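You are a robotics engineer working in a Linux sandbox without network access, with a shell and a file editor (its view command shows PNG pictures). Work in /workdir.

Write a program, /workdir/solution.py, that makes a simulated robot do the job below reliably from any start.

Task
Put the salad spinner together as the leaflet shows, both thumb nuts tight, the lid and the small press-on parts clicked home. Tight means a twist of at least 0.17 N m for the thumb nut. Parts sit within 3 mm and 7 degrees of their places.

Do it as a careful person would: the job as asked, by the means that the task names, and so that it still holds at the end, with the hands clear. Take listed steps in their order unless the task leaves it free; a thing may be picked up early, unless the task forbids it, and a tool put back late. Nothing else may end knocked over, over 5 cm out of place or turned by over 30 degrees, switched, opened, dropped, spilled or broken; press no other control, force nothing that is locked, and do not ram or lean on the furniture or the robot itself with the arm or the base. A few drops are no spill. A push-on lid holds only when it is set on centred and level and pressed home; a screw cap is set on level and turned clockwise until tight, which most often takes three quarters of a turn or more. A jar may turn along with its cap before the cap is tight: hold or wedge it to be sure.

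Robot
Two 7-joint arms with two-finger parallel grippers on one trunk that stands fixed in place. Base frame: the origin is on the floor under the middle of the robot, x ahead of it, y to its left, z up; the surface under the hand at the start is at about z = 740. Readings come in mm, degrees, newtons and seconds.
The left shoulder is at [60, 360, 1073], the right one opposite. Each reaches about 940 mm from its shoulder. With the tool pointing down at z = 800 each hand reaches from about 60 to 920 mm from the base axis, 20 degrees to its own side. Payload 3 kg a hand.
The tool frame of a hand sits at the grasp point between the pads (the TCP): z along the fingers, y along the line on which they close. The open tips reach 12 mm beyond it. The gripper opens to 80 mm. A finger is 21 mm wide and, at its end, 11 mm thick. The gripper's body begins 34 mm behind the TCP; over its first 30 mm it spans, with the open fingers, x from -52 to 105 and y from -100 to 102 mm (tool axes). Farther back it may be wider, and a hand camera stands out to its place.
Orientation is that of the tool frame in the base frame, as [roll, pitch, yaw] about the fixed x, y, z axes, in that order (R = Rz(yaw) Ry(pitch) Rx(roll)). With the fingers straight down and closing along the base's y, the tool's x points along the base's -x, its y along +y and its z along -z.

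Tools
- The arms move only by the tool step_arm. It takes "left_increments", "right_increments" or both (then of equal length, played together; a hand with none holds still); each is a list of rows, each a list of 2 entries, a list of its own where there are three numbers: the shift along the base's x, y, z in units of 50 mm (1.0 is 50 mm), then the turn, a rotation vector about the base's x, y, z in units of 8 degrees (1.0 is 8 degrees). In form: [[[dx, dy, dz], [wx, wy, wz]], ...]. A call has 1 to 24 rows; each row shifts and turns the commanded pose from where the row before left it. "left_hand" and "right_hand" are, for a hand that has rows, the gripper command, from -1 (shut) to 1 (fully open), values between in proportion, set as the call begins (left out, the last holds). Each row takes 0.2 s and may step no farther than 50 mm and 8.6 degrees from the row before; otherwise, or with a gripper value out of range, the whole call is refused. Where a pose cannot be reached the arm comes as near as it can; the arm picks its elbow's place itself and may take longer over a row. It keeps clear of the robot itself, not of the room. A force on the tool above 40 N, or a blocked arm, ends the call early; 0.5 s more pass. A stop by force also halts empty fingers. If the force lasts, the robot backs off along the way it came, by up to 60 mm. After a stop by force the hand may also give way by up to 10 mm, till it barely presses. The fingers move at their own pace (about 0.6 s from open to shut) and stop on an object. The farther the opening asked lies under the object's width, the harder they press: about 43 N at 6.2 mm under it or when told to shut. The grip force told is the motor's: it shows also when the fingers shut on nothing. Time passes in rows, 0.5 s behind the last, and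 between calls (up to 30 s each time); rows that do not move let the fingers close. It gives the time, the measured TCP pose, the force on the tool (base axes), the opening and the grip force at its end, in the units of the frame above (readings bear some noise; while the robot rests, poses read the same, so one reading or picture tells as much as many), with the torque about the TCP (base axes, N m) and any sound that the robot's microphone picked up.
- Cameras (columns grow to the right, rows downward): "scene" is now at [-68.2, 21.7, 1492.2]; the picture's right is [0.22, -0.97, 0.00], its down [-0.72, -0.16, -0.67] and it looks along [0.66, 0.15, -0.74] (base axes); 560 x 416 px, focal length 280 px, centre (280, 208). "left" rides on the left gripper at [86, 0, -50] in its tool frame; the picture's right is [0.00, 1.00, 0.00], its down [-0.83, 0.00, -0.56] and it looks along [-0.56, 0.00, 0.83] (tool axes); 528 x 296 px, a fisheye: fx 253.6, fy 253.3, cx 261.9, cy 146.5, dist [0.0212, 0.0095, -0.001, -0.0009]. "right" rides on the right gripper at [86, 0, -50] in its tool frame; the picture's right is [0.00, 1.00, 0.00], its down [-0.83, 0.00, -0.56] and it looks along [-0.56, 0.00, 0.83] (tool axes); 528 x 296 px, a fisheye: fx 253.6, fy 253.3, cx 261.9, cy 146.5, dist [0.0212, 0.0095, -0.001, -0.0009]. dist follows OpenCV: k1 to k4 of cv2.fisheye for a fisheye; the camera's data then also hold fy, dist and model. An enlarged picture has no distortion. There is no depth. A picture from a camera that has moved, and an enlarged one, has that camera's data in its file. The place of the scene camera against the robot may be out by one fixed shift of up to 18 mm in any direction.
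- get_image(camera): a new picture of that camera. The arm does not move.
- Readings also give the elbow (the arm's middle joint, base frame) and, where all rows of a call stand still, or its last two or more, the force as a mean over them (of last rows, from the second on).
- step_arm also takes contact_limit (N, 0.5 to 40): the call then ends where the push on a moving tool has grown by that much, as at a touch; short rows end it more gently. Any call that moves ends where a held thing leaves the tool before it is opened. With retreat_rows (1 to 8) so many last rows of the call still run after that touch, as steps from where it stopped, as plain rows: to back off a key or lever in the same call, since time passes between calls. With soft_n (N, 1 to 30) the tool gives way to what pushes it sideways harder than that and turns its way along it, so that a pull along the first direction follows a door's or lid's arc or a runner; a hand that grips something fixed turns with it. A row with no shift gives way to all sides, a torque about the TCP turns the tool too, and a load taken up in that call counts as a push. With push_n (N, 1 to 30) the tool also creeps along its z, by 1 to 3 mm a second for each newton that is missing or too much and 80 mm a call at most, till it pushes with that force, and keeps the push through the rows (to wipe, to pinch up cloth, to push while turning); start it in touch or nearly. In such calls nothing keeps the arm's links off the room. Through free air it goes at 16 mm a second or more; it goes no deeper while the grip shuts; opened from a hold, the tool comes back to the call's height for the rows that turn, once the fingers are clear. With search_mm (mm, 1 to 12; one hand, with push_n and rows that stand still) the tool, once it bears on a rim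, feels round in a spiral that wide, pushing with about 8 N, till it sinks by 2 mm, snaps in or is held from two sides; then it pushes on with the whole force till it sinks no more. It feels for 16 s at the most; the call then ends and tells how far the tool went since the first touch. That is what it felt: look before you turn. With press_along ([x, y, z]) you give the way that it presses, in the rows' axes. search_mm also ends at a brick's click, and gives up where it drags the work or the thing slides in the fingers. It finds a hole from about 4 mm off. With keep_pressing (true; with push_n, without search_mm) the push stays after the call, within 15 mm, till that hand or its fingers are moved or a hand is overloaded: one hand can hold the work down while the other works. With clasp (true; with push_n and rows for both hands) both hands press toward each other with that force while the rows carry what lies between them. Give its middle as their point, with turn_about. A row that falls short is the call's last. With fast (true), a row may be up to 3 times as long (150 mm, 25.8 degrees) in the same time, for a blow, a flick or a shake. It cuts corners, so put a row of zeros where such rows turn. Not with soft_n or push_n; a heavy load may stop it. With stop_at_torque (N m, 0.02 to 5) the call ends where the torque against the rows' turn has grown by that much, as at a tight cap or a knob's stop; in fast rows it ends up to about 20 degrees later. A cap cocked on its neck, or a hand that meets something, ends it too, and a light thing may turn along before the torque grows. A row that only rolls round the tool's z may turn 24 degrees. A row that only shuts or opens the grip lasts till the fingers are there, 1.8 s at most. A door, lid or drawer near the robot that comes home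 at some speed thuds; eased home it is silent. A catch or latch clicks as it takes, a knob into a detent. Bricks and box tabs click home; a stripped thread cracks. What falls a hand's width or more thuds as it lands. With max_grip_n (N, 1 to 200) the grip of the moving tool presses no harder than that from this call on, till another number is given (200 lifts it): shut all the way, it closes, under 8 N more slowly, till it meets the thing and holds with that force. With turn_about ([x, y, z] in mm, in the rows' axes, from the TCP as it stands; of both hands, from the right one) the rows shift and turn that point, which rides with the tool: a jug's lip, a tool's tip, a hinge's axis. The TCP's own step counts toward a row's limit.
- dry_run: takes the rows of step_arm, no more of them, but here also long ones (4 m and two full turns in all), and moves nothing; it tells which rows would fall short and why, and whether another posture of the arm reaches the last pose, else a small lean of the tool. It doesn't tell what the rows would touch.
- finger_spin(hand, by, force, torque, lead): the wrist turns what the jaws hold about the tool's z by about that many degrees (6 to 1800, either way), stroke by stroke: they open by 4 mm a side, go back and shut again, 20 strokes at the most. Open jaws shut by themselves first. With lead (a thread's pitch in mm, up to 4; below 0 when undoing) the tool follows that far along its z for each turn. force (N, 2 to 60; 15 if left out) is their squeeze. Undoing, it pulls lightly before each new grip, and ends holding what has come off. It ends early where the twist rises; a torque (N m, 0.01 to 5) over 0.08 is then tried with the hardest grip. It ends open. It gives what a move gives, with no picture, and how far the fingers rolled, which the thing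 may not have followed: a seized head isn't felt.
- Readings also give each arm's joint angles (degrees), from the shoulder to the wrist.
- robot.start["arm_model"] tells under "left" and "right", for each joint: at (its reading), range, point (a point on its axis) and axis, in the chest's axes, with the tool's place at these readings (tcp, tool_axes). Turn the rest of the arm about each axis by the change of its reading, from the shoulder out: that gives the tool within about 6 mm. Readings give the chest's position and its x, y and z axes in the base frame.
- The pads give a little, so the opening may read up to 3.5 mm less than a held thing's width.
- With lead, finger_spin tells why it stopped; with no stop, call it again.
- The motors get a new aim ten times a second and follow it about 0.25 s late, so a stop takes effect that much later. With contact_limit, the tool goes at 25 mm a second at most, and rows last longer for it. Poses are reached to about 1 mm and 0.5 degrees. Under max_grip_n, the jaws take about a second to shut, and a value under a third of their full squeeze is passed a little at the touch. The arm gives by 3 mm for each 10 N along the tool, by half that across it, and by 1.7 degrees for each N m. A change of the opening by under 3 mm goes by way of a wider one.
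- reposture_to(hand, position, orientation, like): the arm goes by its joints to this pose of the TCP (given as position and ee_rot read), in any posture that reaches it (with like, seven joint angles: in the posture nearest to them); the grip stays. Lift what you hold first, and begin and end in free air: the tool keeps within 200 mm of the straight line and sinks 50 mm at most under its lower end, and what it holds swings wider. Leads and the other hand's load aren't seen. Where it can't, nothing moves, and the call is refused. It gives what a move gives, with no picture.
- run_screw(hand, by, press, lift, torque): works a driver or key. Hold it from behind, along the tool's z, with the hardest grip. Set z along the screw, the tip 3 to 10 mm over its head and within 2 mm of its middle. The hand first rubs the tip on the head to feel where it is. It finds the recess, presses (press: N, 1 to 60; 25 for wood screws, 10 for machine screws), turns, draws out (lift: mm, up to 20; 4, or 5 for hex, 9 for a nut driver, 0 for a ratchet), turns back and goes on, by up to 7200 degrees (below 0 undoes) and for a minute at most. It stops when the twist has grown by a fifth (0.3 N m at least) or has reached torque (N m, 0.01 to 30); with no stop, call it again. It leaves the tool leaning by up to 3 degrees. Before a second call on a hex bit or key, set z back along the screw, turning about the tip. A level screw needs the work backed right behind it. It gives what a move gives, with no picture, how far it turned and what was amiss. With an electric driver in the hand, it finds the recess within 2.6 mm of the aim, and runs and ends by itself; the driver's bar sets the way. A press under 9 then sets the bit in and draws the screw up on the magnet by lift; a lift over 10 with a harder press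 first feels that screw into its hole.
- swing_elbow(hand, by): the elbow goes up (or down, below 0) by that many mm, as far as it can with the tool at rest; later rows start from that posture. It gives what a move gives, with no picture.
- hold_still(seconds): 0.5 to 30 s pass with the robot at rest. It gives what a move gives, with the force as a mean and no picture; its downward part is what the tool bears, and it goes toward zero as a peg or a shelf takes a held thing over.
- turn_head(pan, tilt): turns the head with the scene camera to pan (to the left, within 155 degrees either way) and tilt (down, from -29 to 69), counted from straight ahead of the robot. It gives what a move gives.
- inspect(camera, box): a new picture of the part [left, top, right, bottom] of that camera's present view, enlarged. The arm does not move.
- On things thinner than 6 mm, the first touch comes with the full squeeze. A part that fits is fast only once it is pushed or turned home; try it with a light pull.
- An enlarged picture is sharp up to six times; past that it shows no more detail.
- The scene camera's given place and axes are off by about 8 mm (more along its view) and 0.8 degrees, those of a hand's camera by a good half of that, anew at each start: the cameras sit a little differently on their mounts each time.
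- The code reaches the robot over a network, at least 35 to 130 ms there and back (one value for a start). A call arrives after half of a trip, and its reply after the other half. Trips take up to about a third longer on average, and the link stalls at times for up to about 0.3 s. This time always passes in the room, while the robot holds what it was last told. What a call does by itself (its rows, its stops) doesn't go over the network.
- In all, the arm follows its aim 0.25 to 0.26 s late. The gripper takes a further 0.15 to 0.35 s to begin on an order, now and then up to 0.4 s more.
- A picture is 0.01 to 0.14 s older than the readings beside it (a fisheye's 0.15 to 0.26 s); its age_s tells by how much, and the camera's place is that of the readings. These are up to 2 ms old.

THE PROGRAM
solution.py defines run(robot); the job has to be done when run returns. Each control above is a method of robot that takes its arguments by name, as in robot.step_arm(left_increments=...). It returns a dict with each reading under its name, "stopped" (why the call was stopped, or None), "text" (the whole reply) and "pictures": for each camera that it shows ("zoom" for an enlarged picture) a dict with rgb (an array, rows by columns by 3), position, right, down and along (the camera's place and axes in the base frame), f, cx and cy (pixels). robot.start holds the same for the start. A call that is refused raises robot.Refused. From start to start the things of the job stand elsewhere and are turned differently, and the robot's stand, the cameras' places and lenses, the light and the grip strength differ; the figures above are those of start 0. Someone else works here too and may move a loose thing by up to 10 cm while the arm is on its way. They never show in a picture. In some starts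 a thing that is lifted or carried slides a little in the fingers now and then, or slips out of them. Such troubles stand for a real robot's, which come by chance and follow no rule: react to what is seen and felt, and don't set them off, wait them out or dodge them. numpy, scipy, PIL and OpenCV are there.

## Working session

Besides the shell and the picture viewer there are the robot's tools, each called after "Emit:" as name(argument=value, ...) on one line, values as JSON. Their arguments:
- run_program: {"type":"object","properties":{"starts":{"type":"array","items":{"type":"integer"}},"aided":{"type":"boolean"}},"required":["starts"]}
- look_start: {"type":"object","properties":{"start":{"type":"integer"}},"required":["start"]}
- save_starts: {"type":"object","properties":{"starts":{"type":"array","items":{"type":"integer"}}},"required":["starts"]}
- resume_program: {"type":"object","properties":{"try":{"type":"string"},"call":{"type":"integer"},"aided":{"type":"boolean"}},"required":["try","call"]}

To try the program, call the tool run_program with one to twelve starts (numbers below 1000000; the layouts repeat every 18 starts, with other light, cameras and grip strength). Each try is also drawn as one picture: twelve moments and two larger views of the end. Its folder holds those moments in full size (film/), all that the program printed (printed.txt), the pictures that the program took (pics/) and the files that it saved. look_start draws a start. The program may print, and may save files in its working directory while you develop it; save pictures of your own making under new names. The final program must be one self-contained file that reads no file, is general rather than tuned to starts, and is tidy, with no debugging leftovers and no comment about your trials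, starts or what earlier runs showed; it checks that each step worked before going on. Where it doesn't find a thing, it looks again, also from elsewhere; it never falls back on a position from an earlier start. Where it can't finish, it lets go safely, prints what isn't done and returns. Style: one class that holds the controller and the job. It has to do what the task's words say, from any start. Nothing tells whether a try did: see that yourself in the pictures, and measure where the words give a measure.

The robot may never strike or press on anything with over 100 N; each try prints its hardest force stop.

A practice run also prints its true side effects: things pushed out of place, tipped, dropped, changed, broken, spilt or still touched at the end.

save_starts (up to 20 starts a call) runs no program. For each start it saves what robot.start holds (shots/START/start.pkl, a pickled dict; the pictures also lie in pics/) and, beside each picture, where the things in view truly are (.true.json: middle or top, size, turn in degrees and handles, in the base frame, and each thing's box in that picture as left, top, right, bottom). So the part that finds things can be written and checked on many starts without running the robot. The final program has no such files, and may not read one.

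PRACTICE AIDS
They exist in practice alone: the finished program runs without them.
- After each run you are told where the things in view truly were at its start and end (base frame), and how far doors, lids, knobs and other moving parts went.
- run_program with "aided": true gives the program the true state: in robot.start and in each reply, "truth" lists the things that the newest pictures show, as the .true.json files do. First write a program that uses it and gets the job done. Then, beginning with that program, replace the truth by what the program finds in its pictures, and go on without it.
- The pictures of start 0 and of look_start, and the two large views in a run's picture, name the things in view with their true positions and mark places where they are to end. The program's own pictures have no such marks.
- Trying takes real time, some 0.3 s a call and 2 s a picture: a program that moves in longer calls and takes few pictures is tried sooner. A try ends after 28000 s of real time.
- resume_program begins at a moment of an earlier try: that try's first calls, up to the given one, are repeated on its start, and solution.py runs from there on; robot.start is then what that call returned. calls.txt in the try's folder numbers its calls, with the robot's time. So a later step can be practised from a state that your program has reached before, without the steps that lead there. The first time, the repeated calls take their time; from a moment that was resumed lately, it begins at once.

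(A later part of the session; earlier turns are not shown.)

View /workdir/v/m.png

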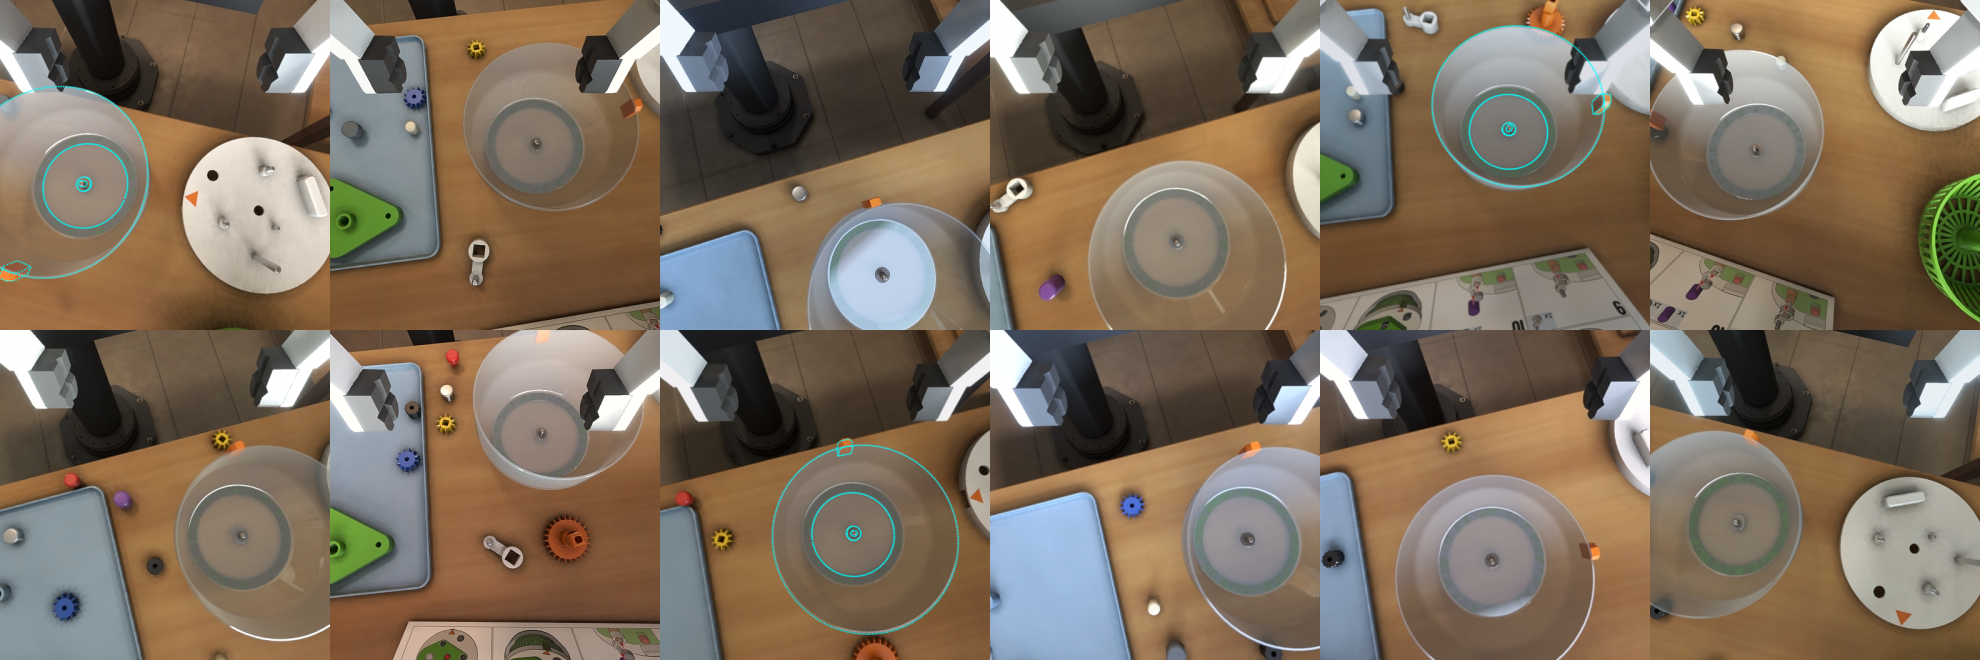

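```bash
cd /workdir && ls -la . src dev && wc -l src/*.py
```

```text
.:
total 72
drwxr-xr-x  9 agent agent  4096 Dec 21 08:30 .
drwxr-xr-x 22 root  root   4096 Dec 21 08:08 ..
drwxr-xr-x  2 agent agent  4096 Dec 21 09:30 dev
drwxr-xr-x  2 agent agent  4096 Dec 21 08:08 pics
drwxr-xr-x 32 agent agent  4096 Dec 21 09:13 runs
drwxr-xr-x 20 agent agent  4096 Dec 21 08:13 shots
-rw-r--r--  1 agent agent 32504 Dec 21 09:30 solution.py
drwxr-xr-x  2 agent agent  4096 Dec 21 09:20 src
drwxr-xr-x  3 agent agent  4096 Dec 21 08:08 start0
drwxr-xr-x  2 agent agent  4096 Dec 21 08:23 v

dev:
total 224
drwxr-xr-x 2 agent agent  4096 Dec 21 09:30 .
drwxr-xr-x 9 agent agent  4096 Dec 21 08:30 ..
-rw-r--r-- 1 agent agent  4011 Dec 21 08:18 base.py
-rw-r--r-- 1 agent agent   314 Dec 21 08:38 build.py
-rw-r--r-- 1 agent agent   278 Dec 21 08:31 cal_left0.pkl
-rw-r--r-- 1 agent agent   278 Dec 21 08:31 cal_right0.pkl
-rw-r--r-- 1 agent agent  1295 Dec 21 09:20 data.py
-rw-r--r-- 1 agent agent  1704 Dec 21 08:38 e1.py
-rw-r--r-- 1 agent agent   530 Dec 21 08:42 e2.py
-rw-r--r-- 1 agent agent   461 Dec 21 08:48 e3.py
-rw-r--r-- 1 agent agent   972 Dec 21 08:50 e4.py
-rw-r--r-- 1 agent agent   975 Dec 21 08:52 e5.py
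-rw-r--r-- 1 agent agent   512 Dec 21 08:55 e6.py
-rw-r--r-- 1 agent agent  1571 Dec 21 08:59 e7.py
-rw-r--r-- 1 agent agent  1763 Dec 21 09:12 e8.py
-rw-r--r-- 1 agent agent  2262 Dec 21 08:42 h.py
-rw-r--r-- 1 agent agent 32504 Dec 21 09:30 lib.py
-rw-r--r-- 1 agent agent   956 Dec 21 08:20 mont.py
-rw-r--r-- 1 agent agent   735 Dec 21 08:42 pm.py
-rw-r--r-- 1 agent agent 64032 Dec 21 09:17 rows.pkl
-rw-r--r-- 1 agent agent   743 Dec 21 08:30 t1.py
-rw-r--r-- 1 agent agent   929 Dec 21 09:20 t10.py
-rw-r--r-- 1 agent agent  1119 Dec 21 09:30 t11.py
-rw-r--r-- 1 agent agent  2415 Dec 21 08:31 t2.py
-rw-r--r-- 1 agent agent  1462 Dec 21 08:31 t3.py
-rw-r--r-- 1 agent agent  2550 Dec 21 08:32 t4.py
-rw-r--r-- 1 agent agent  3436 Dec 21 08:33 t5.py
-rw-r--r-- 1 agent agent   610 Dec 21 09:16 t6.py
-rw-r--r-- 1 agent agent  2461 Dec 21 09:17 t7.py
-rw-r--r-- 1 agent agent   354 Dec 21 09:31 t8.py
-rw-r--r-- 1 agent agent   886 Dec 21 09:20 t9.py
-rw-r--r-- 1 agent agent  2821 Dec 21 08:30 tools.py
-rw-r--r-- 1 agent agent   775 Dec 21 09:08 truth.py
-rw-r--r-- 1 agent agent  3629 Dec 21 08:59 x.py

src:
total 48
drwxr-xr-x 2 agent agent  4096 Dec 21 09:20 .
drwxr-xr-x 9 agent agent  4096 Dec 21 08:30 ..
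-rw-r--r-- 1 agent agent 13703 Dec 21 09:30 a_geometry.py
-rw-r--r-- 1 agent agent  8743 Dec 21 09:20 b_parts.py
-rw-r--r-- 1 agent agent  6384 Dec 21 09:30 c_survey.py
-rw-r--r-- 1 agent agent  3674 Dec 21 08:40 d_job.py
  316 src/a_geometry.py
  169 src/b_parts.py
  126 src/c_survey.py
   78 src/d_job.py
  689 total
```

```bash
cd /workdir && cat src/a_geometry.py src/b_parts.py
```

```text
from types import SimpleNamespace as Record

import cv2
import numpy as np
from scipy import ndimage
from scipy.spatial import ConvexHull
from scipy.spatial.transform import Rotation

UP = np.array([0.0, 0.0, 1.0])


# ---------------------------------------------------------------- poses (4 x 4, mm and degrees)

def pose(xyz=(0, 0, 0), yaw=0.0, pitch=0.0, roll=0.0):
    T = np.eye(4)
    T[:3, :3] = Rotation.from_euler('xyz', [roll, pitch, yaw], degrees=True).as_matrix()
    T[:3, 3] = xyz
    return T


def twist(six):
    """The pose of a shift and a rotation vector."""
    T = pose(six[:3])
    T[:3, :3] = Rotation.from_rotvec(six[3:], degrees=True).as_matrix()
    return T


def between(A, B):
    """The shift and the rotation vector, in base axes, that lead from pose A to pose B."""
    turn = Rotation.from_matrix(B[:3, :3] @ A[:3, :3].T).as_rotvec(degrees=True)
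    return np.r_[B[:3, 3] - A[:3, 3], turn]


def stepped(T, six):
    """T shifted, and turned about its own origin, in base axes."""
    out = T.copy()
    out[:3, :3] = twist(six)[:3, :3] @ T[:3, :3]
    out[:3, 3] += six[:3]
    return out


def raised(T, by):
    return pose((0, 0, by)) @ T


def carry(T, points):
    return np.asarray(points, float) @ T[:3, :3].T + T[:3, 3]


def inv(T):
    return np.linalg.inv(T)


def norm(v):
    return np.sqrt(np.einsum('...i,...i', v, v))


def bearing(v):
    return np.degrees(np.arctan2(v[1], v[0]))


def yaw_of(T):
    return bearing(T[:3, 0])


def lean_of(T):
    return np.degrees(np.arccos(np.clip(T[2, 2], -1, 1)))


def wrap(angle, period=360.0):
    return (angle + period / 2) % period - period / 2


def polar(radius, angle, z=0.0):
    return np.array([radius * np.cos(np.radians(angle)), radius * np.sin(np.radians(angle)), z])


# ---------------------------------------------------------------- shapes

def circle(radius, z=0.0, at=(0, 0), n=32):
    a = np.arange(n) * 2 * np.pi / n
    return np.c_[at[0] + radius * np.cos(a), at[1] + radius * np.sin(a), np.full(n, float(z))]


def slab(length, width, z):
    return np.array([[1, -1, 0], [1, 1, 0], [-1, 1, 0], [-1, -1, 0]]) * [length / 2, width / 2, 0] + z * UP


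def lathe(profile, at=(0, 0), n=32):
    return [circle(r, z, at, n) for r, z in profile]


def hull(discs, z):
    """The outline round some discs (x, y, radius)."""
    points = np.vstack([circle(r, z, (x, y), 48) for x, y, r in discs])
    return points[ConvexHull(points[:, :2]).vertices]


def teeth(count, root, tip, thickness, z, phase=0.0):
    flank = [(root, -thickness / 2), ((root + tip) / 2, -thickness / 2), (tip, -thickness / 8)]
    tooth = np.array([(x, y, z) for x, y in flank + [(x, -y) for x, y in flank[::-1]]])
    return np.vstack([carry(pose(yaw=phase + 360 * k / count), tooth) for k in range(count)])


def shape(solids, marks=()):
    """A mesh from solids (stacks of anticlockwise rings, from the foot up) and outlines drawn on them."""
    points, faces = [], []
    for rings in solids:
        n, first = len(rings[0]), len(points)
        points += [*np.vstack(rings), rings[0].mean(0), rings[-1].mean(0)]
        foot, top, last = len(points) - 2, len(points) - 1, first + (len(rings) - 1) * n
        for i in range(n):
            j = (i + 1) % n
            faces += [(foot, first + j, first + i), (top, last + i, last + j)]
            for a in range(first, last, n):
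                faces += [(a + i, a + j, a + n + j), (a + i, a + n + j, a + n + i)]
    owner = {(f[k], f[(k + 1) % 3]): i for i, f in enumerate(faces) for k in range(3)}
    edges = [e for e in owner if e[0] < e[1]]
    sides = np.array([(owner[a, b], owner[b, a]) for a, b in edges])
    drawn = []
    for ring in marks:
        drawn += [(len(points) + i, len(points) + (i + 1) % len(ring)) for i in range(len(ring))]
        points += list(ring)
    points, faces = np.array(points), np.array(faces)
    normals = np.cross(*(points[faces[:, k]] - points[faces[:, 0]] for k in (1, 2)))
    normals /= norm(normals)[:, None] + 1e-12
    sharp = np.sum(normals[sides[:, 0]] * normals[sides[:, 1]], 1) < 0.45
    return Record(points=points, faces=faces, normals=normals, edges=np.array(edges), sides=sides,
                  sharp=sharp, drawn=np.array(drawn, int).reshape(-1, 2))


def facing(mesh, eye):
    return np.sum(mesh.normals * (eye - mesh.points[mesh.faces[:, 0]]), 1) > 1e-6


def hidden(mesh, eye, points):
    """Which of the points the mesh hides from the eye (all in the mesh's frame)."""
    corners = mesh.points[mesh.faces[facing(mesh, eye)]] - eye
    if not len(corners) or not len(points):
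        return np.zeros(len(points), bool)
    shares = np.linalg.inv(corners.transpose(2, 0, 1).swapaxes(0, 1)).astype(np.float32)
    rays = (points - eye).T.astype(np.float32)
    a, b, c = (shares[:, k] @ rays for k in range(3))
    return ((a > 0) & (b > 0) & (c > 0) & (a + b + c > 1.004)).any(0)


def contour(mesh, eye, count, wanted=lambda points: np.ones(len(points), bool)):
    """Evenly spread points, with their tangents, on the wanted edges that the eye sees of the mesh."""
    front = facing(mesh, eye)[mesh.sides]
    edges = np.vstack([mesh.edges[(front[:, 0] != front[:, 1]) | (front.all(1) & mesh.sharp)], mesh.drawn])
    start, run = mesh.points[edges[:, 0]], np.diff(mesh.points[edges], axis=1)[:, 0]
    sight = (start - eye) / norm(start - eye)[:, None]
    lengths = norm(np.cross(run, sight)) + 1e-9
    ends = np.cumsum(lengths)
    spots = (np.arange(8 * count) + 0.5) * ends[-1] / (8 * count)
    k = np.searchsorted(ends, spots)
    share = 1 - (ends[k] - spots) / lengths[k]
    points = start[k] + share[:, None] * run[k]
    seen = np.flatnonzero(wanted(points))
    seen = seen[::max(1, round(len(seen) / count))]
    seen = seen[~hidden(mesh, eye, points[seen])]
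    return Record(points=points[seen], tangents=(run[k] / norm(run[k])[:, None])[seen],
                  edges=edges[k][seen], share=share[seen])


# ---------------------------------------------------------------- pictures

def view_of(picture, correction):
    """A picture with its camera's corrected pose."""
    given = np.eye(4)
    axes = np.c_[picture['right'], picture['down'], picture['along']]
    given[:3, :3], given[:3, 3] = Rotation.from_matrix(axes).as_matrix(), picture['position']
    rgb = np.asarray(picture['rgb'])
    return Record(rgb=rgb, tone=cv2.GaussianBlur(np.log(rgb.astype(np.float32) + 20), (0, 0), 0.8),
                  given=given, pose=given @ correction, dist=picture.get('dist'),
                  f=np.array([picture['f'], picture.get('fy', picture['f'])]),
                  centre=np.array([picture['cx'], picture['cy']]) - 0.5)


def pixels(view, local):
    """The pixels of points given in the camera's frame."""
    if view.dist is None:
        return view.centre + view.f * local[..., :2] / np.maximum(local[..., 2:], 1e-3)
    off = norm(local[..., :2]) + 1e-9
    angle = np.arctan2(off, local[..., 2])
    angle = angle * (1 + sum(k * np.minimum(angle, 1.4) ** (2 * i + 2) for i, k in enumerate(view.dist)))
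    return view.centre + view.f * local[..., :2] * (angle / off)[..., None]


def project(view, points):
    return pixels(view, carry(inv(view.pose), points))


def on_level(view, pixel, z):
    """Where the ray through a pixel of an enlarged picture meets the level z."""
    flat = (np.asarray(pixel, float) - view.centre) / view.f
    ray = np.concatenate([flat, np.ones_like(flat[..., :1])], -1) @ view.pose[:3, :3].T
    return view.pose[:3, 3] + ray * ((z - view.pose[2, 3]) / ray[..., 2:])


def sample(image, at):
    return cv2.remap(image, at.astype(np.float32), None, cv2.INTER_LINEAR, borderMode=cv2.BORDER_REPLICATE)


def within(view, at, margin=3):
    return np.all((at >= margin) & (at <= np.array(view.rgb.shape[1::-1]) - 1 - margin), -1)


def traced(view, T, line):
    """The pixels and the picture's normals of a contour of a thing at pose T."""
    at = project(view, carry(T, line.points))
    along = project(view, carry(T, line.points + 0.05 * line.tangents)) - at
    along /= norm(along)[:, None] + 1e-12
    return at, along[:, ::-1] * [1, -1]


def edges_near(view, at, normals, reach):
    """For each pixel: how far along its normal the likeliest edge lies, and how clear it is (0 to 1)."""
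    steps = np.arange(-reach - 2, reach + 2.1, 0.5)
    line = at[:, None] + steps[:, None] * normals[:, None]
    aside = normals[:, None, ::-1] * [1, -1]
    tone = sum(sample(view.tone, line + s * aside) for s in (-1.5, 0, 1.5)) / 3
    slope = norm(tone[:, 2:] - tone[:, :-2])
    before, here, after = slope[:, :-2], slope[:, 1:-1], slope[:, 2:]
    peaks = np.where((here >= before) & (here > after), here, 0)
    clear = peaks ** 2 / (peaks ** 2 + 0.04 ** 2)
    best = np.argmax(clear * peaks ** 0.3 * np.exp(-0.7 * (steps[2:-2] / reach) ** 2), 1)
    b, h, a = (v[np.arange(len(at)), best] for v in (before, here, after))
    fraction = np.clip(0.5 * (b - a) / np.minimum(b - 2 * h + a, -1e-9), -0.5, 0.5)
    return steps[2:-2][best] + 0.5 * fraction, clear[np.arange(len(at)), best]


# ---------------------------------------------------------------- fitting shapes to pictures

def visible(view, mesh, T, blinds, count):
    """The contour of a thing at pose T, without what is out of the picture or behind a blind (mesh, pose)."""
    eye = view.pose[:3, 3]
    line = contour(mesh, carry(inv(T), eye), count, lambda points: within(view, project(view, carry(T, points))))
    world, keep = carry(T, line.points), np.ones(len(line.points), bool)
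    for blind, B in blinds:
        keep[keep] = ~hidden(blind, carry(inv(B), eye), carry(inv(B), world[keep]))
    return Record(points=line.points[keep], tangents=line.tangents[keep])


def fit(views, mesh, T, spread, blinds=(), reaches=(9, 5, 3, 2), count=400, mount_spread=None):
    """Move a thing's pose until its contours lie on the pictures' edges.

    spread tells how far each coordinate of the pose (shift and turn, in base axes) may be off.
    With mount_spread the camera's correction is found too. The score is the share of the contour
    that lies on an edge.
    """
    spread = np.r_[spread, mount_spread if mount_spread is not None else np.zeros(6)]
    free = np.flatnonzero(spread)
    stiffness = 1 / spread[free] ** 2
    x, score, seen = np.zeros(12), 0.0, 0
    for reach in reaches:
        here, marks = stepped(T, x[:6]), []
        for view in views:
            moved = Record(**{**vars(view), 'pose': view.pose @ twist(x[6:])})
            line = visible(moved, mesh, here, blinds, count)
            if len(line.points):
                at, normals = traced(moved, here, line)
                off, clear = edges_near(moved, at, normals, reach)
                marks.append((view, line.points, at + off[:, None] * normals, normals, clear))
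        seen = sum(len(m[1]) for m in marks)
        if seen < 20:
            return Record(pose=T, mount=np.eye(4), score=0.0, seen=seen)

        def misses(y):
            thing, mount = stepped(T, y[:6]), twist(y[6:])
            return np.concatenate([np.sum((pixels(v, carry(inv(v.pose @ mount) @ thing, p)) - goal) * n, 1)
                                   for v, p, goal, n, _ in marks])

        clear, miss = np.concatenate([m[4] for m in marks]), misses(x)
        slopes = np.stack([(misses(x + 1e-3 * np.eye(12)[k]) - miss) / 1e-3 for k in free], 1)
        step = np.zeros(len(free))
        for width in (1, 1, 0.6, 0.4, 0.3, 0.25, 0.25, 0.25):
            weight = 0.2 * clear / (1 + ((miss + slopes @ step) / (width * reach + 0.3)) ** 2) ** 2
            step = np.linalg.solve(slopes.T @ (slopes * weight[:, None]) + np.diag(stiffness),
                                   -slopes.T @ (weight * miss) - stiffness * x[free])
        x[free] += step
        score = float(np.mean(clear * np.exp(-((miss + slopes @ step) / 1.3) ** 2)))
    return Record(pose=stepped(T, x[:6]), mount=twist(x[6:]), score=score, seen=seen)


def edge_directions(view):
    """For each pixel on an edge, twice the edge's direction as a vector."""
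    gx, gy = (cv2.Sobel(view.tone, cv2.CV_32F, *d) / 8 for d in ((1, 0), (0, 1)))
    field = np.dstack([np.sum(gx * gx - gy * gy, 2), np.sum(2 * gx * gy, 2)])
    return field / (norm(field)[..., None] + 0.04 ** 2)


def locate(view, mesh, guesses, radius, spread, blinds=(), axes=((1, 0, 0), (0, 1, 0)), keep=4):
    """The best fit of a thing that lies within radius (mm, along two axes) of one of the guessed poses."""
    scale = view.f[0] / norm(guesses[0][:3, 3] - view.pose[:3, 3])
    step = max(radius / 14, 2 / scale)
    field = cv2.GaussianBlur(edge_directions(view), (0, 0), 0.6 * step * scale)
    span = np.arange(-radius, radius + step / 2, step)
    shifts = np.array([(a, b) for a in span for b in span if np.hypot(a, b) <= radius + step]) @ np.array(axes)
    ranked = []
    for T in guesses:
        line = visible(view, mesh, T, blinds, 200)
        if len(line.points) < 15:
            continue
        nx, ny = traced(view, T, line)[1].T
        at = project(view, carry(T, line.points) + shifts[:, None])
        match = np.sum(sample(field, at) * np.c_[nx * nx - ny * ny, 2 * nx * ny], 2) * within(view, at)
        match = match.mean(1)
        for _ in range(1 + keep // len(guesses)):
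            k = np.argmax(match)
            ranked.append((match[k], pose(shifts[k]) @ T))
            match[norm(shifts - shifts[k]) < 2.5 * step] = -1
    ranked.sort(key=lambda r: -r[0])
    first = max(5, min(16, int(1.2 * step * scale) + 2))
    fits = [fit([view], mesh, T, spread, blinds, (first, 6, 4, 2)) for _, T in ranked[:keep]]
    return max(fits, key=lambda f: f.score, default=Record(pose=guesses[0], score=0.0, seen=0))


# ---------------------------------------------------------------- the kit (mm; each part's origin is under its axis)

AXLE, IDLER_PIN, DRAIN, STUDS = (58.0, 0.0), (18.1, 20.7), (-35.0, -66.0), ((-52.0, 0.0), (24.0, -46.0))
LID_TOP, COVER_TOP, CRANK_ARM = 17.5, 16.5, 36.0
TABLE, TRAY_HALF, TRAY_FLOOR, HOLDERS = 740.0, np.array([130, 170]), 4.0, ((30, -60, 9.5), (90, -60, 11.5))
HANDLE = pose((-30, 60, LID_TOP), 24)
COVER_DISCS = [(*AXLE, 38), (*IDLER_PIN, 24), (*STUDS[0], 14), (*STUDS[1], 14)]


def rounded(radius, foot, top, fillet):
    return [(radius, foot), (radius, top - fillet), (radius - 0.3 * fillet, top - 0.3 * fillet), (radius - fillet, top)]


def plug(stem, stem_top, head, top):
    return shape([lathe([(stem - 1, 0), (stem, 1), (stem, stem_top), (head, stem_top), (head, top - 1.7),
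                         (head - 1.7, top)])])


def gear(count, root, tip, extras=(), marks=()):
    return shape([[teeth(count, root, tip, 2.8, z) for z in (0, 9)], lathe([(root + 0.1, 0), (root + 0.1, 10)], n=48),
                  *extras], marks)


def square_shaft(side, foot, shoulder, tip, top):
    return [slab(s, s, z) for s, z in ((side, foot), (side, shoulder), (tip, top))]


def bowl_shape():
    key = [slab(width, 7.7, z) + [0, -97.7, 0] for width, z in ((15.5, 74), (15.5, 94), (8, 100))]
    return shape([lathe([(10, 7.8), (10, 8.3)]), lathe(rounded(4, 8.3, 18, 1.5)), key],
                 [circle(94, 99.5, n=96), circle(59.6, 1.5, n=64)])


def basket_shape():
    column = [(12, 45), (12, 79.5), (9.5, 82.3), (6.2, 82.3), (6.2, 93), (5.2, 94)]
    return shape([lathe(column), square_shaft(7.8, 93, 101.3, 4.4, 104.3)],
                 [circle(80.8, 72.2, n=96), circle(84, 72.2, n=96)])


def lid_shape():
    z = LID_TOP
    solids = [lathe([(100.1, 0), (100.1, z)], n=96), lathe(rounded(4, z, z + 58, 1.5), AXLE, 20),
              lathe(rounded(3, z, z + 11, 1.2), IDLER_PIN, 16),
              [carry(HANDLE, hull([(x, y, r) for x in (-21.5, 21.5) for y in (-3, 3)], h))
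               for r, h in ((4, 0), (4, 18), (2, 20))]]
    solids += [lathe([(6, z), (6, z + 14), *rounded(3, z + 14, z + 27, 1)], at, 16) for at in STUDS]
    arrow = np.array([(0, -99, z + 0.2), (11, -82.1, z + 0.2), (-11, -82.1, z + 0.2)])
    return shape(solids, [circle(6.6, z), circle(7.7, z, DRAIN), arrow])


def cover_shape():
    z = COVER_TOP
    return shape([[hull(COVER_DISCS, 0), hull(COVER_DISCS, z)], lathe([(10, z), (10, z + 11), (7.1, z + 11), (7.1, z + 1)])],
                 [circle(11.7, z, AXLE)] + [circle(3.6, z, at) for at in STUDS])


def crank_shape():
    end = (CRANK_ARM, 0)
    return shape([lathe([(14, 0), (14, 15.8)]), [slab(22, 14, z) + [20, 0, 0] for z in (0, 7.8)],
                  lathe([(9, 0), (9, 9)], end), lathe(rounded(4, 9, 26.5, 1.3), end, 20)], [slab(15.7, 15.7, 15.8)])


def tray_outline(z):
    corners = [(a * (TRAY_HALF[0] - 18), b * (TRAY_HALF[1] - 18), 18) for a in (-1, 1) for b in (-1, 1)]
    return hull(corners, z)


def tray_shape():
    return shape([lathe([(r, TRAY_FLOOR), (r, 18), (r - 3.8, 18), (r - 3.8, 6)], (x, y)) for x, y, r in HOLDERS],
                 [tray_outline(10.5)])


def tray_discs():
    (a, b), rim = TRAY_HALF - 3, []
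    for side in (-1, 1):
        rim += [(side * a, y, 5, 12) for y in np.linspace(-b, b, 56)]
        rim += [(x, side * b, 5, 12) for x in np.linspace(-a, a, 43)]
        rim += [(x, side * (b - 6), 7, 12) for x in (6 - a, a - 6)]
    return rim + [(*holder, 18) for holder in HOLDERS]


def kind(mesh, period, discs, tint=None, ring=(7, 16, 15), rests=(), grip=(0, 0, 0), width=0, headings=range(0, 360, 15)):
    """What the program knows of a kind of part.

    period: the turn after which it looks the same (0: round); discs: (x, y, radius, top) that cover it;
    tint: its brightness and hue against the table's, and how far the brightness varies;
    ring: the least and greatest radius and the height of a round outline on it;
    rests: the tilts at which it can lie; grip, width, headings: where and how the tool holds it.
    """
    return Record(mesh=mesh, period=period, discs=np.array(discs, float), tint=tint, ring=ring, rests=rests,
                  grip=np.array(grip, float), width=width, headings=headings, height=mesh.points[:, 2].max(),
                  radius=norm(mesh.points[:, :2]).max())


WOOD, TRAY_TINT = np.array([4.55, 0.32, 0.42]), (0.3, -0.45, -0.53, 0.45)
KINDS = {
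    'tray': kind(tray_shape(), 360, tray_discs(), TRAY_TINT),
    'bowl': kind(bowl_shape(), 360, [(0, 0, 64 + z / 3.2, z) for z in range(10, 101, 10)] + [(0, -96, 9, 100)],
                 ring=(57, 63, 2)),
    'basket': kind(basket_shape(), 90, [(0, 0, 84, 73), (0, 0, 12, 105)], (0.0, -0.67, 0.4, 0.5), (79, 87, 72),
                   grip=(0, 0, 78), width=24),
    'lid': kind(lid_shape(), 360, [(0, 0, 100, LID_TOP), (*AXLE, 4, 76), (*IDLER_PIN, 3, 29)]
                + [(*at, 6, 45) for at in STUDS] + [(*carry(HANDLE, (x, 0, 0))[:2], 8, 38) for x in range(-18, 19, 9)],
                (0.72, -0.27, -0.38, 0.3), (96, 104, LID_TOP), grip=carry(HANDLE, (0, 0, 14.5)), width=14, headings=(24, 204)),
    'cover': kind(cover_shape(), 360, [(*d, COVER_TOP) for d in COVER_DISCS] + [(0, 0, 10, 28)]
                  + [(x, y, r, COVER_TOP) for x, y, r in ((-26, -1, 21), (-4, -4, 30), (25, -15, 36))],
                  (-0.08, -0.72, 0.48, 0.35), grip=(0, 0, COVER_TOP + 14), width=20),
    'large gear': kind(gear(24, 27, 32.3, [lathe([(11, 10), (11, 32.2)]), square_shaft(14.8, 32.2, 46, 11, 48.4)]),
                       90, [(0, 0, 32.5, 10), (0, 0, 11, 48.5)], (-0.09, 0.34, 0.3, 0.3), (25, 34, 10),
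                       grip=(0, 0, 32), width=22),
    'crank': kind(crank_shape(), 360, [(0, 0, 14, 16), (20, 0, 8, 8), (CRANK_ARM, 0, 9, 9), (CRANK_ARM, 0, 4, 27)],
                  (0.65, -0.29, -0.38, 0.35), grip=(0, 0, 15.5), width=28,
                  headings=(0, 15, 30, 150, 165, 180, 195, 210, 330, 345)),
    'idler gear': kind(gear(12, 11.85, 17.2, marks=[circle(3.25, 10)]), 30, [(0, 0, 17.3, 10)], (-0.05, -0.64, -0.93, 0.35),
                       grip=(0, 0, 16.5), width=34, headings=range(0, 360, 30)),
    'small gear': kind(gear(10, 9.3, 14.75, marks=[slab(9, 9, 10)]), 180, [(0, 0, 14.8, 10)], (0.2, -0.11, 0.7, 0.35),
                       grip=(0, 0, 15), width=29, headings=range(18, 360, 36)),
    'bush': kind(shape([lathe(rounded(8, 0, 15.6, 2))]), 0, [(0, 0, 8, 16)], (0.65, -0.27, -0.28, 0.3),
                 rests=(90,), grip=(0, 0, 22), width=16),
    'nut': kind(shape([lathe([(10.8, 0), (10.8, 13), (10.1, 14)])], [circle(3.3, 14)]), 0, [(0, 0, 11, 14)],
                (-0.6, -0.25, -0.36, 0.28), rests=(90,), grip=(0, 0, 15.5), width=22),
    'stopper': kind(plug(7.3, 9, 12, 22), 0, [(0, 0, 12, 22)], (0.0, -0.32, -0.4, 0.25),
                    rests=(60,), grip=(0, 0, 24), width=24),
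    'button': kind(plug(6.6, 12, 10, 22.5), 0, [(0, 0, 10, 23)], (-0.11, 0.8, -0.27, 0.35),
                   rests=(74,), grip=(0, 0, 26), width=20),
    'grip': kind(shape([lathe(rounded(11, 0, 30, 3))], [circle(4.2)]), 0, [(0, 0, 11, 30)], (0.18, 0.1, -0.98, 0.35),
                 rests=(90,), grip=(0, 0, 22), width=22),
    'cap': kind(shape([lathe(rounded(10, 0, 13, 2))]), 0, [(0, 0, 10, 13)], (0.35, -0.26, -0.34, 0.5),
                rests=(90,), grip=(0, 0, 15.5), width=20),
}


# ---------------------------------------------------------------- the robot's hands (tool frame)

SHOULDERS = {'left': np.array([60, 360, 1073.0]), 'right': np.array([60, -360, 1073.0])}
WRIST_MIDDLE = {'left': 135, 'right': 225}
FINGER = shape([[slab(width, outer - inner, z) + [0, (inner + outer) / 2, 0] for width, inner, outer, z in
                 ((22, 12, 28, -37), (22, 6, 15, -10), (22, -0.3, 15, -9.9), (22, -0.3, 13, 12.3))]])


def tool_pose(at, heading, pitch=0.0):
    """Fingers down, the camera toward heading; a pitch above 0 lowers the camera's side."""
    return pose(at, heading, pitch, 180)


def tool_angles(T):
    return Rotation.from_matrix((T @ pose(roll=180))[:3, :3]).as_euler('ZYX', degrees=True)


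def fingers(T, opening):
    return [(FINGER, T @ pose(yaw=side) @ pose((0, opening / 2, 0))) for side in (0, 180)]


def wrist_turn(hand, T):
    """How far the wrist is from the middle of its range at this pose."""
    return wrap(yaw_of(T) - bearing(T[:3, 3] - SHOULDERS[hand]) - WRIST_MIDDLE[hand])


def stretch(hand, T):
    """The distance from the shoulder to the wrist at this pose."""
    back = SHOULDERS[hand] - (T[:3, 3] - 207 * T[:3, 2])
    along = back @ T[:3, 2]
    return np.hypot(along, norm(back - along * T[:3, 2]) - 88)


def reachable(hand, T):
    return 270 < stretch(hand, T) < 704 and abs(wrist_turn(hand, T)) < 148
```

```bash
cd /workdir && cat src/c_survey.py src/d_job.py
```

```text
# ---------------------------------------------------------------- finding things in pictures from above

def tints(view):
    """Each pixel's brightness, redness and yellowness against those of the table."""
    r, g, b = np.log(cv2.GaussianBlur(view.rgb, (0, 0), 1).astype(np.float32) + 8).transpose(2, 0, 1)
    tint = np.dstack([(r + g + b) / 3, r - g, g - b])
    some, wood = tint[::4, ::4].reshape(-1, 3), WOOD
    for width in (0.3, 0.2, 0.15):
        weight = np.exp(-norm((some - wood) / [3 * width, width, width]) ** 2)
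        wood = (weight @ some + 50 * wood) / (weight.sum() + 50)
    return (tint - wood).astype(np.float32)


def likeness(tint, wanted):
    spread = [wanted[3], *(0.09 + 0.1 * np.abs(np.array(wanted[1:3]) + WOOD[1:]))]
    return np.exp(-0.5 * norm((tint - wanted[:3]) / spread) ** 2).astype(np.float32)


def unhidden(view, points):
    """Which points lie in the picture and not behind a finger."""
    covered = np.zeros(view.rgb.shape[:2], np.uint8)
    for mesh, T in view.fingers:
        outline = cv2.convexHull(np.clip(project(view, carry(T, mesh.points)), -3000, 3000).astype(np.int32))
        cv2.fillConvexPoly(covered, outline, 1)
    at = project(view, points)
    return within(view, at) & (sample(cv2.dilate(covered, np.ones((25, 25))), at) == 0)


def level_grid(centre, half, step, z):
    span = np.arange(-half, half + step / 2, step)
    x, y = np.meshgrid(span + centre[0], span + centre[1])
    return np.dstack([x, y, np.full_like(x, z)])


def round_spots(view, ring):
    """The middles of the roundish outlines of that size (least and greatest radius, height)."""
    least, most, height = ring
    step = 1 if most < 40 else 2
    grid = level_grid(on_level(view, view.centre, TABLE), 260, step, TABLE + height)
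    tone = sample(cv2.GaussianBlur(view.tone, (0, 0), 0.5 * step), project(view, grid))
    gx, gy = (cv2.Sobel(tone, cv2.CV_32F, *d) / 8 for d in ((1, 0), (0, 1)))
    xx, xy, yy = np.sum(gx * gx, 2), np.sum(gx * gy, 2), np.sum(gy * gy, 2)
    scale, total = (unhidden(view, grid) / (xx + yy + 0.045 ** 2)).astype(np.float32), 0
    for angle in range(0, 180, 15):
        c, s = map(float, polar(1, angle)[:2])
        across = ((c * c * xx + 2 * c * s * xy + s * s * yy) * scale) ** 3
        for side in (-1, 1):
            shifted = [cv2.warpAffine(across, np.array([[1, 0, round(r * c)], [0, 1, round(r * s)]], float),
                                      across.shape, flags=cv2.INTER_NEAREST)
                       for r in side * np.arange(least / step, most / step + 0.1)]
            total = total + np.max(shifted, 0) / 24
    total = cv2.GaussianBlur(total, (0, 0), 1.5)
    peaks = (total == cv2.dilate(total, np.ones((21, 21)))) & (total > 0.25)
    return list(zip(total[peaks], grid[peaks]))


def floor_at(tray, at):
    inside = tray is not None and np.all(np.abs(carry(inv(tray), (*at[:2], 0))[:2]) < TRAY_HALF)
    return TABLE + TRAY_FLOOR * inside


def resting(name, at, yaw, tilt=0.0):
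    """The pose of a part that rests on the level at[2], with its middle over at."""
    T = pose(yaw=yaw, pitch=tilt)
    middle = carry(T, KINDS[name].height / 2 * UP)
    return pose(at - np.r_[middle[:2], min(0, carry(T, KINDS[name].mesh.points)[:, 2].min())]) @ T


def middle_of(thing):
    return carry(thing.pose, KINDS[thing.name].height / 2 * UP)


def refit(view, name, at, radius, tilts=(0,), blinds=()):
    """The best fit of a part that rests near a point, turned in any way."""
    part = KINDS[name]
    turns = lambda tilt: np.arange(0, 360, 15) if tilt else np.arange(0, part.period or 1, 6 if 'gear' in name else 10)
    guesses = [resting(name, at, yaw, tilt) for tilt in tilts for yaw in turns(tilt)]
    return locate(view, part.mesh, guesses, radius, [4, 4, 0, 0, 0, 8], [*view.fingers, *blinds], keep=3)


def tray_in(views):
    """The tray's pose: the rectangle that covers most of its colour, fitted to its rim."""
    grid = level_grid((650, 0), 600, 5, TABLE + TRAY_FLOOR)
    votes, counts = 0, 0.01
    for view in views:
        seen = unhidden(view, grid)
        votes = votes + seen * sample(likeness(view.tint, TRAY_TINT) - likeness(view.tint, (0, 0, 0, 0.6)), project(view, grid))
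        counts = counts + seen
    patch, options = level_grid((0, 0), 220, 5, 0), []
    for yaw in range(0, 180, 4):
        inside = np.all(np.abs(carry(pose(yaw=-yaw), patch)[..., :2]) < TRAY_HALF, -1)
        cover = cv2.filter2D(votes / counts, -1, inside.astype(float), borderType=cv2.BORDER_CONSTANT)
        options.append((cover.max(), yaw, grid.reshape(-1, 3)[cover.argmax()]))
    _, yaw, at = max(options, key=lambda option: option[0])
    fits = [fit(views, KINDS['tray'].mesh, pose((*at[:2], TABLE), yaw + turn), [15, 15, 0, 0, 0, 4],
                reaches=(24, 16, 10, 5, 3), count=600) for turn in (0, 180)]
    return max(fits, key=lambda f: f.score)


def sightings(view, names, tray, lying=False):
    """Whatever in a picture from above might be one of the named parts, each with a score."""
    found, spots = [], {ring: round_spots(view, ring) for ring in {KINDS[name].ring for name in names}}
    ground = np.maximum(likeness(view.tint, TRAY_TINT), likeness(view.tint, (0, 0, 0, 0.6)))

    def mean_over(image, middle, radii):
        return sample(image, project(view, np.stack([circle(r) for r in radii]) + middle)).mean()

    for name in names:
        part = KINDS[name]
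        colour = np.ones_like(ground) if part.tint is None else likeness(view.tint, part.tint)
        size = min(part.radius, part.discs[0, 2])
        for spot in spots[part.ring][:40 if size < 50 else 3]:
            if mean_over(colour, spot, np.linspace(2, size, 5)) < 0.12 or \
                    mean_over(ground, spot, part.radius + np.array([12, 17, 22])) < 0.2:
                continue
            at = np.r_[spot[:2], floor_at(tray, spot)]
            f = refit(view, name, at, 12 if name == 'cover' else 8, part.rests if lying else (0,))
            thing = Record(name=name, pose=f.pose, view=view)
            thing.colour = mean_over(colour, middle_of(thing), np.linspace(0.3, 0.9, 5) * size)
            thing.shape = f.score
            thing.shown = unhidden(view, carry(f.pose, part.mesh.points)[None]).mean()
            thing.score = f.score * min(1.0, 0.4 + 1.5 * thing.colour) * thing.shown ** 2
            found.append(thing)
    return found


class Setback(Exception):
    """A step did not work."""


class SpinnerJob:
    def __init__(self, robot):
        self.robot, self.now, self.sounds = robot, robot.start, []
        self.correction = {hand: np.eye(4) for hand in SHOULDERS}
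        self.lens, self.mount = {}, {}
        for hand in SHOULDERS:
            self.lens[hand] = view_of(robot.start['pictures'][hand], np.eye(4))
            self.mount[hand] = inv(self.tool(hand)) @ self.lens[hand].given

    def call(self, control, **arguments):
        reply = getattr(self.robot, control)(**arguments)
        self.now = {**self.now, **reply}
        return reply

    def tool(self, hand):
        return pose(self.now[hand + '_position'], *self.now[hand + '_ee_rot'][::-1])

    def opening(self, hand):
        return self.now[hand + '_gripper_width']

    def play(self, hand, steps, opening=None, **options):
        if opening is not None:
            options[hand + '_hand'] = float(np.clip(opening / 40 - 1, -1, 1))
        rows = [[list(map(float, s[:3] / 50)), list(map(float, s[3:] / 8))] for s in np.array(steps, float)]
        for first in range(0, len(rows), 24):
            if self.call('step_arm', **{hand + '_increments': rows[first:first + 24]}, **options)['stopped']:
                return False
        return True

    def go(self, hand, goal, stride=40.0, rest=0, **options):
        ends = []
        for T in (self.tool(hand), goal):
            heading = bearing(T[:3, 3] - SHOULDERS[hand]) + WRIST_MIDDLE[hand] + wrist_turn(hand, T)
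            ends.append(np.r_[T[:3, 3], heading, tool_angles(T)[1:]])
        way = ends[1] - ends[0]
        count = int(max(norm(way[:3]) / stride, norm(way[3:]) / 7.5)) + 1
        poses = [pose(p[:3], *p[3:]) @ pose(roll=180) for p in np.linspace(*ends, count + 1)]
        steps = [between(a, b) for a, b in zip(poses, poses[1:])]
        return self.play(hand, steps + [np.zeros(6)] * rest, **options)

    def settle(self, hand, goal, tolerance=0.3, tries=8):
        for _ in range(tries):
            error = between(self.tool(hand), goal)
            if norm(error[:2]) < tolerance and abs(error[2]) < 3 * tolerance and norm(error[3:]) < 0.6:
                return True
            self.play(hand, [0.8 * error])
        return False

    def shift(self, hand, by, stride=40.0, **options):
        count = int(norm(by) / stride) + 1
        return self.play(hand, [np.r_[by, 0, 0, 0] / count] * count, **options)

    def squeeze(self, hand, opening, **options):
        self.play(hand, [np.zeros(6)], opening, **options)

    def camera(self, hand, T=None):
        return (self.tool(hand) if T is None else T) @ self.mount[hand] @ self.correction[hand]

    def picture(self, hand, point, size):
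        local = carry(inv(self.camera(hand)), point)
        u, v = pixels(self.lens[hand], local)
        half = float(np.clip(self.lens[hand].f[0] * np.arctan(size / 2 / norm(local)), 36, 147))
        rows, columns = self.lens[hand].rgb.shape[:2]
        u, v = np.clip(u, half, columns - half), np.clip(v, half, rows - half)
        reply = self.call('inspect', camera=hand, box=[int(u - half), int(v - half), int(u + half), int(v + half)])
        return view_of(reply['pictures']['zoom'], self.correction[hand])

    def viewpoint(self, hand, point, distance, heading, slant, off=31.0):
        """The tool pose from which the camera sees the point from that side, slanting from the vertical."""
        T = tool_pose((0, 0, 0), heading, slant - off)
        eye = point + polar(distance * np.sin(np.radians(slant)), heading, distance * np.cos(np.radians(slant)))
        return pose(eye - carry(T, self.mount[hand][:3, 3])) @ T
```

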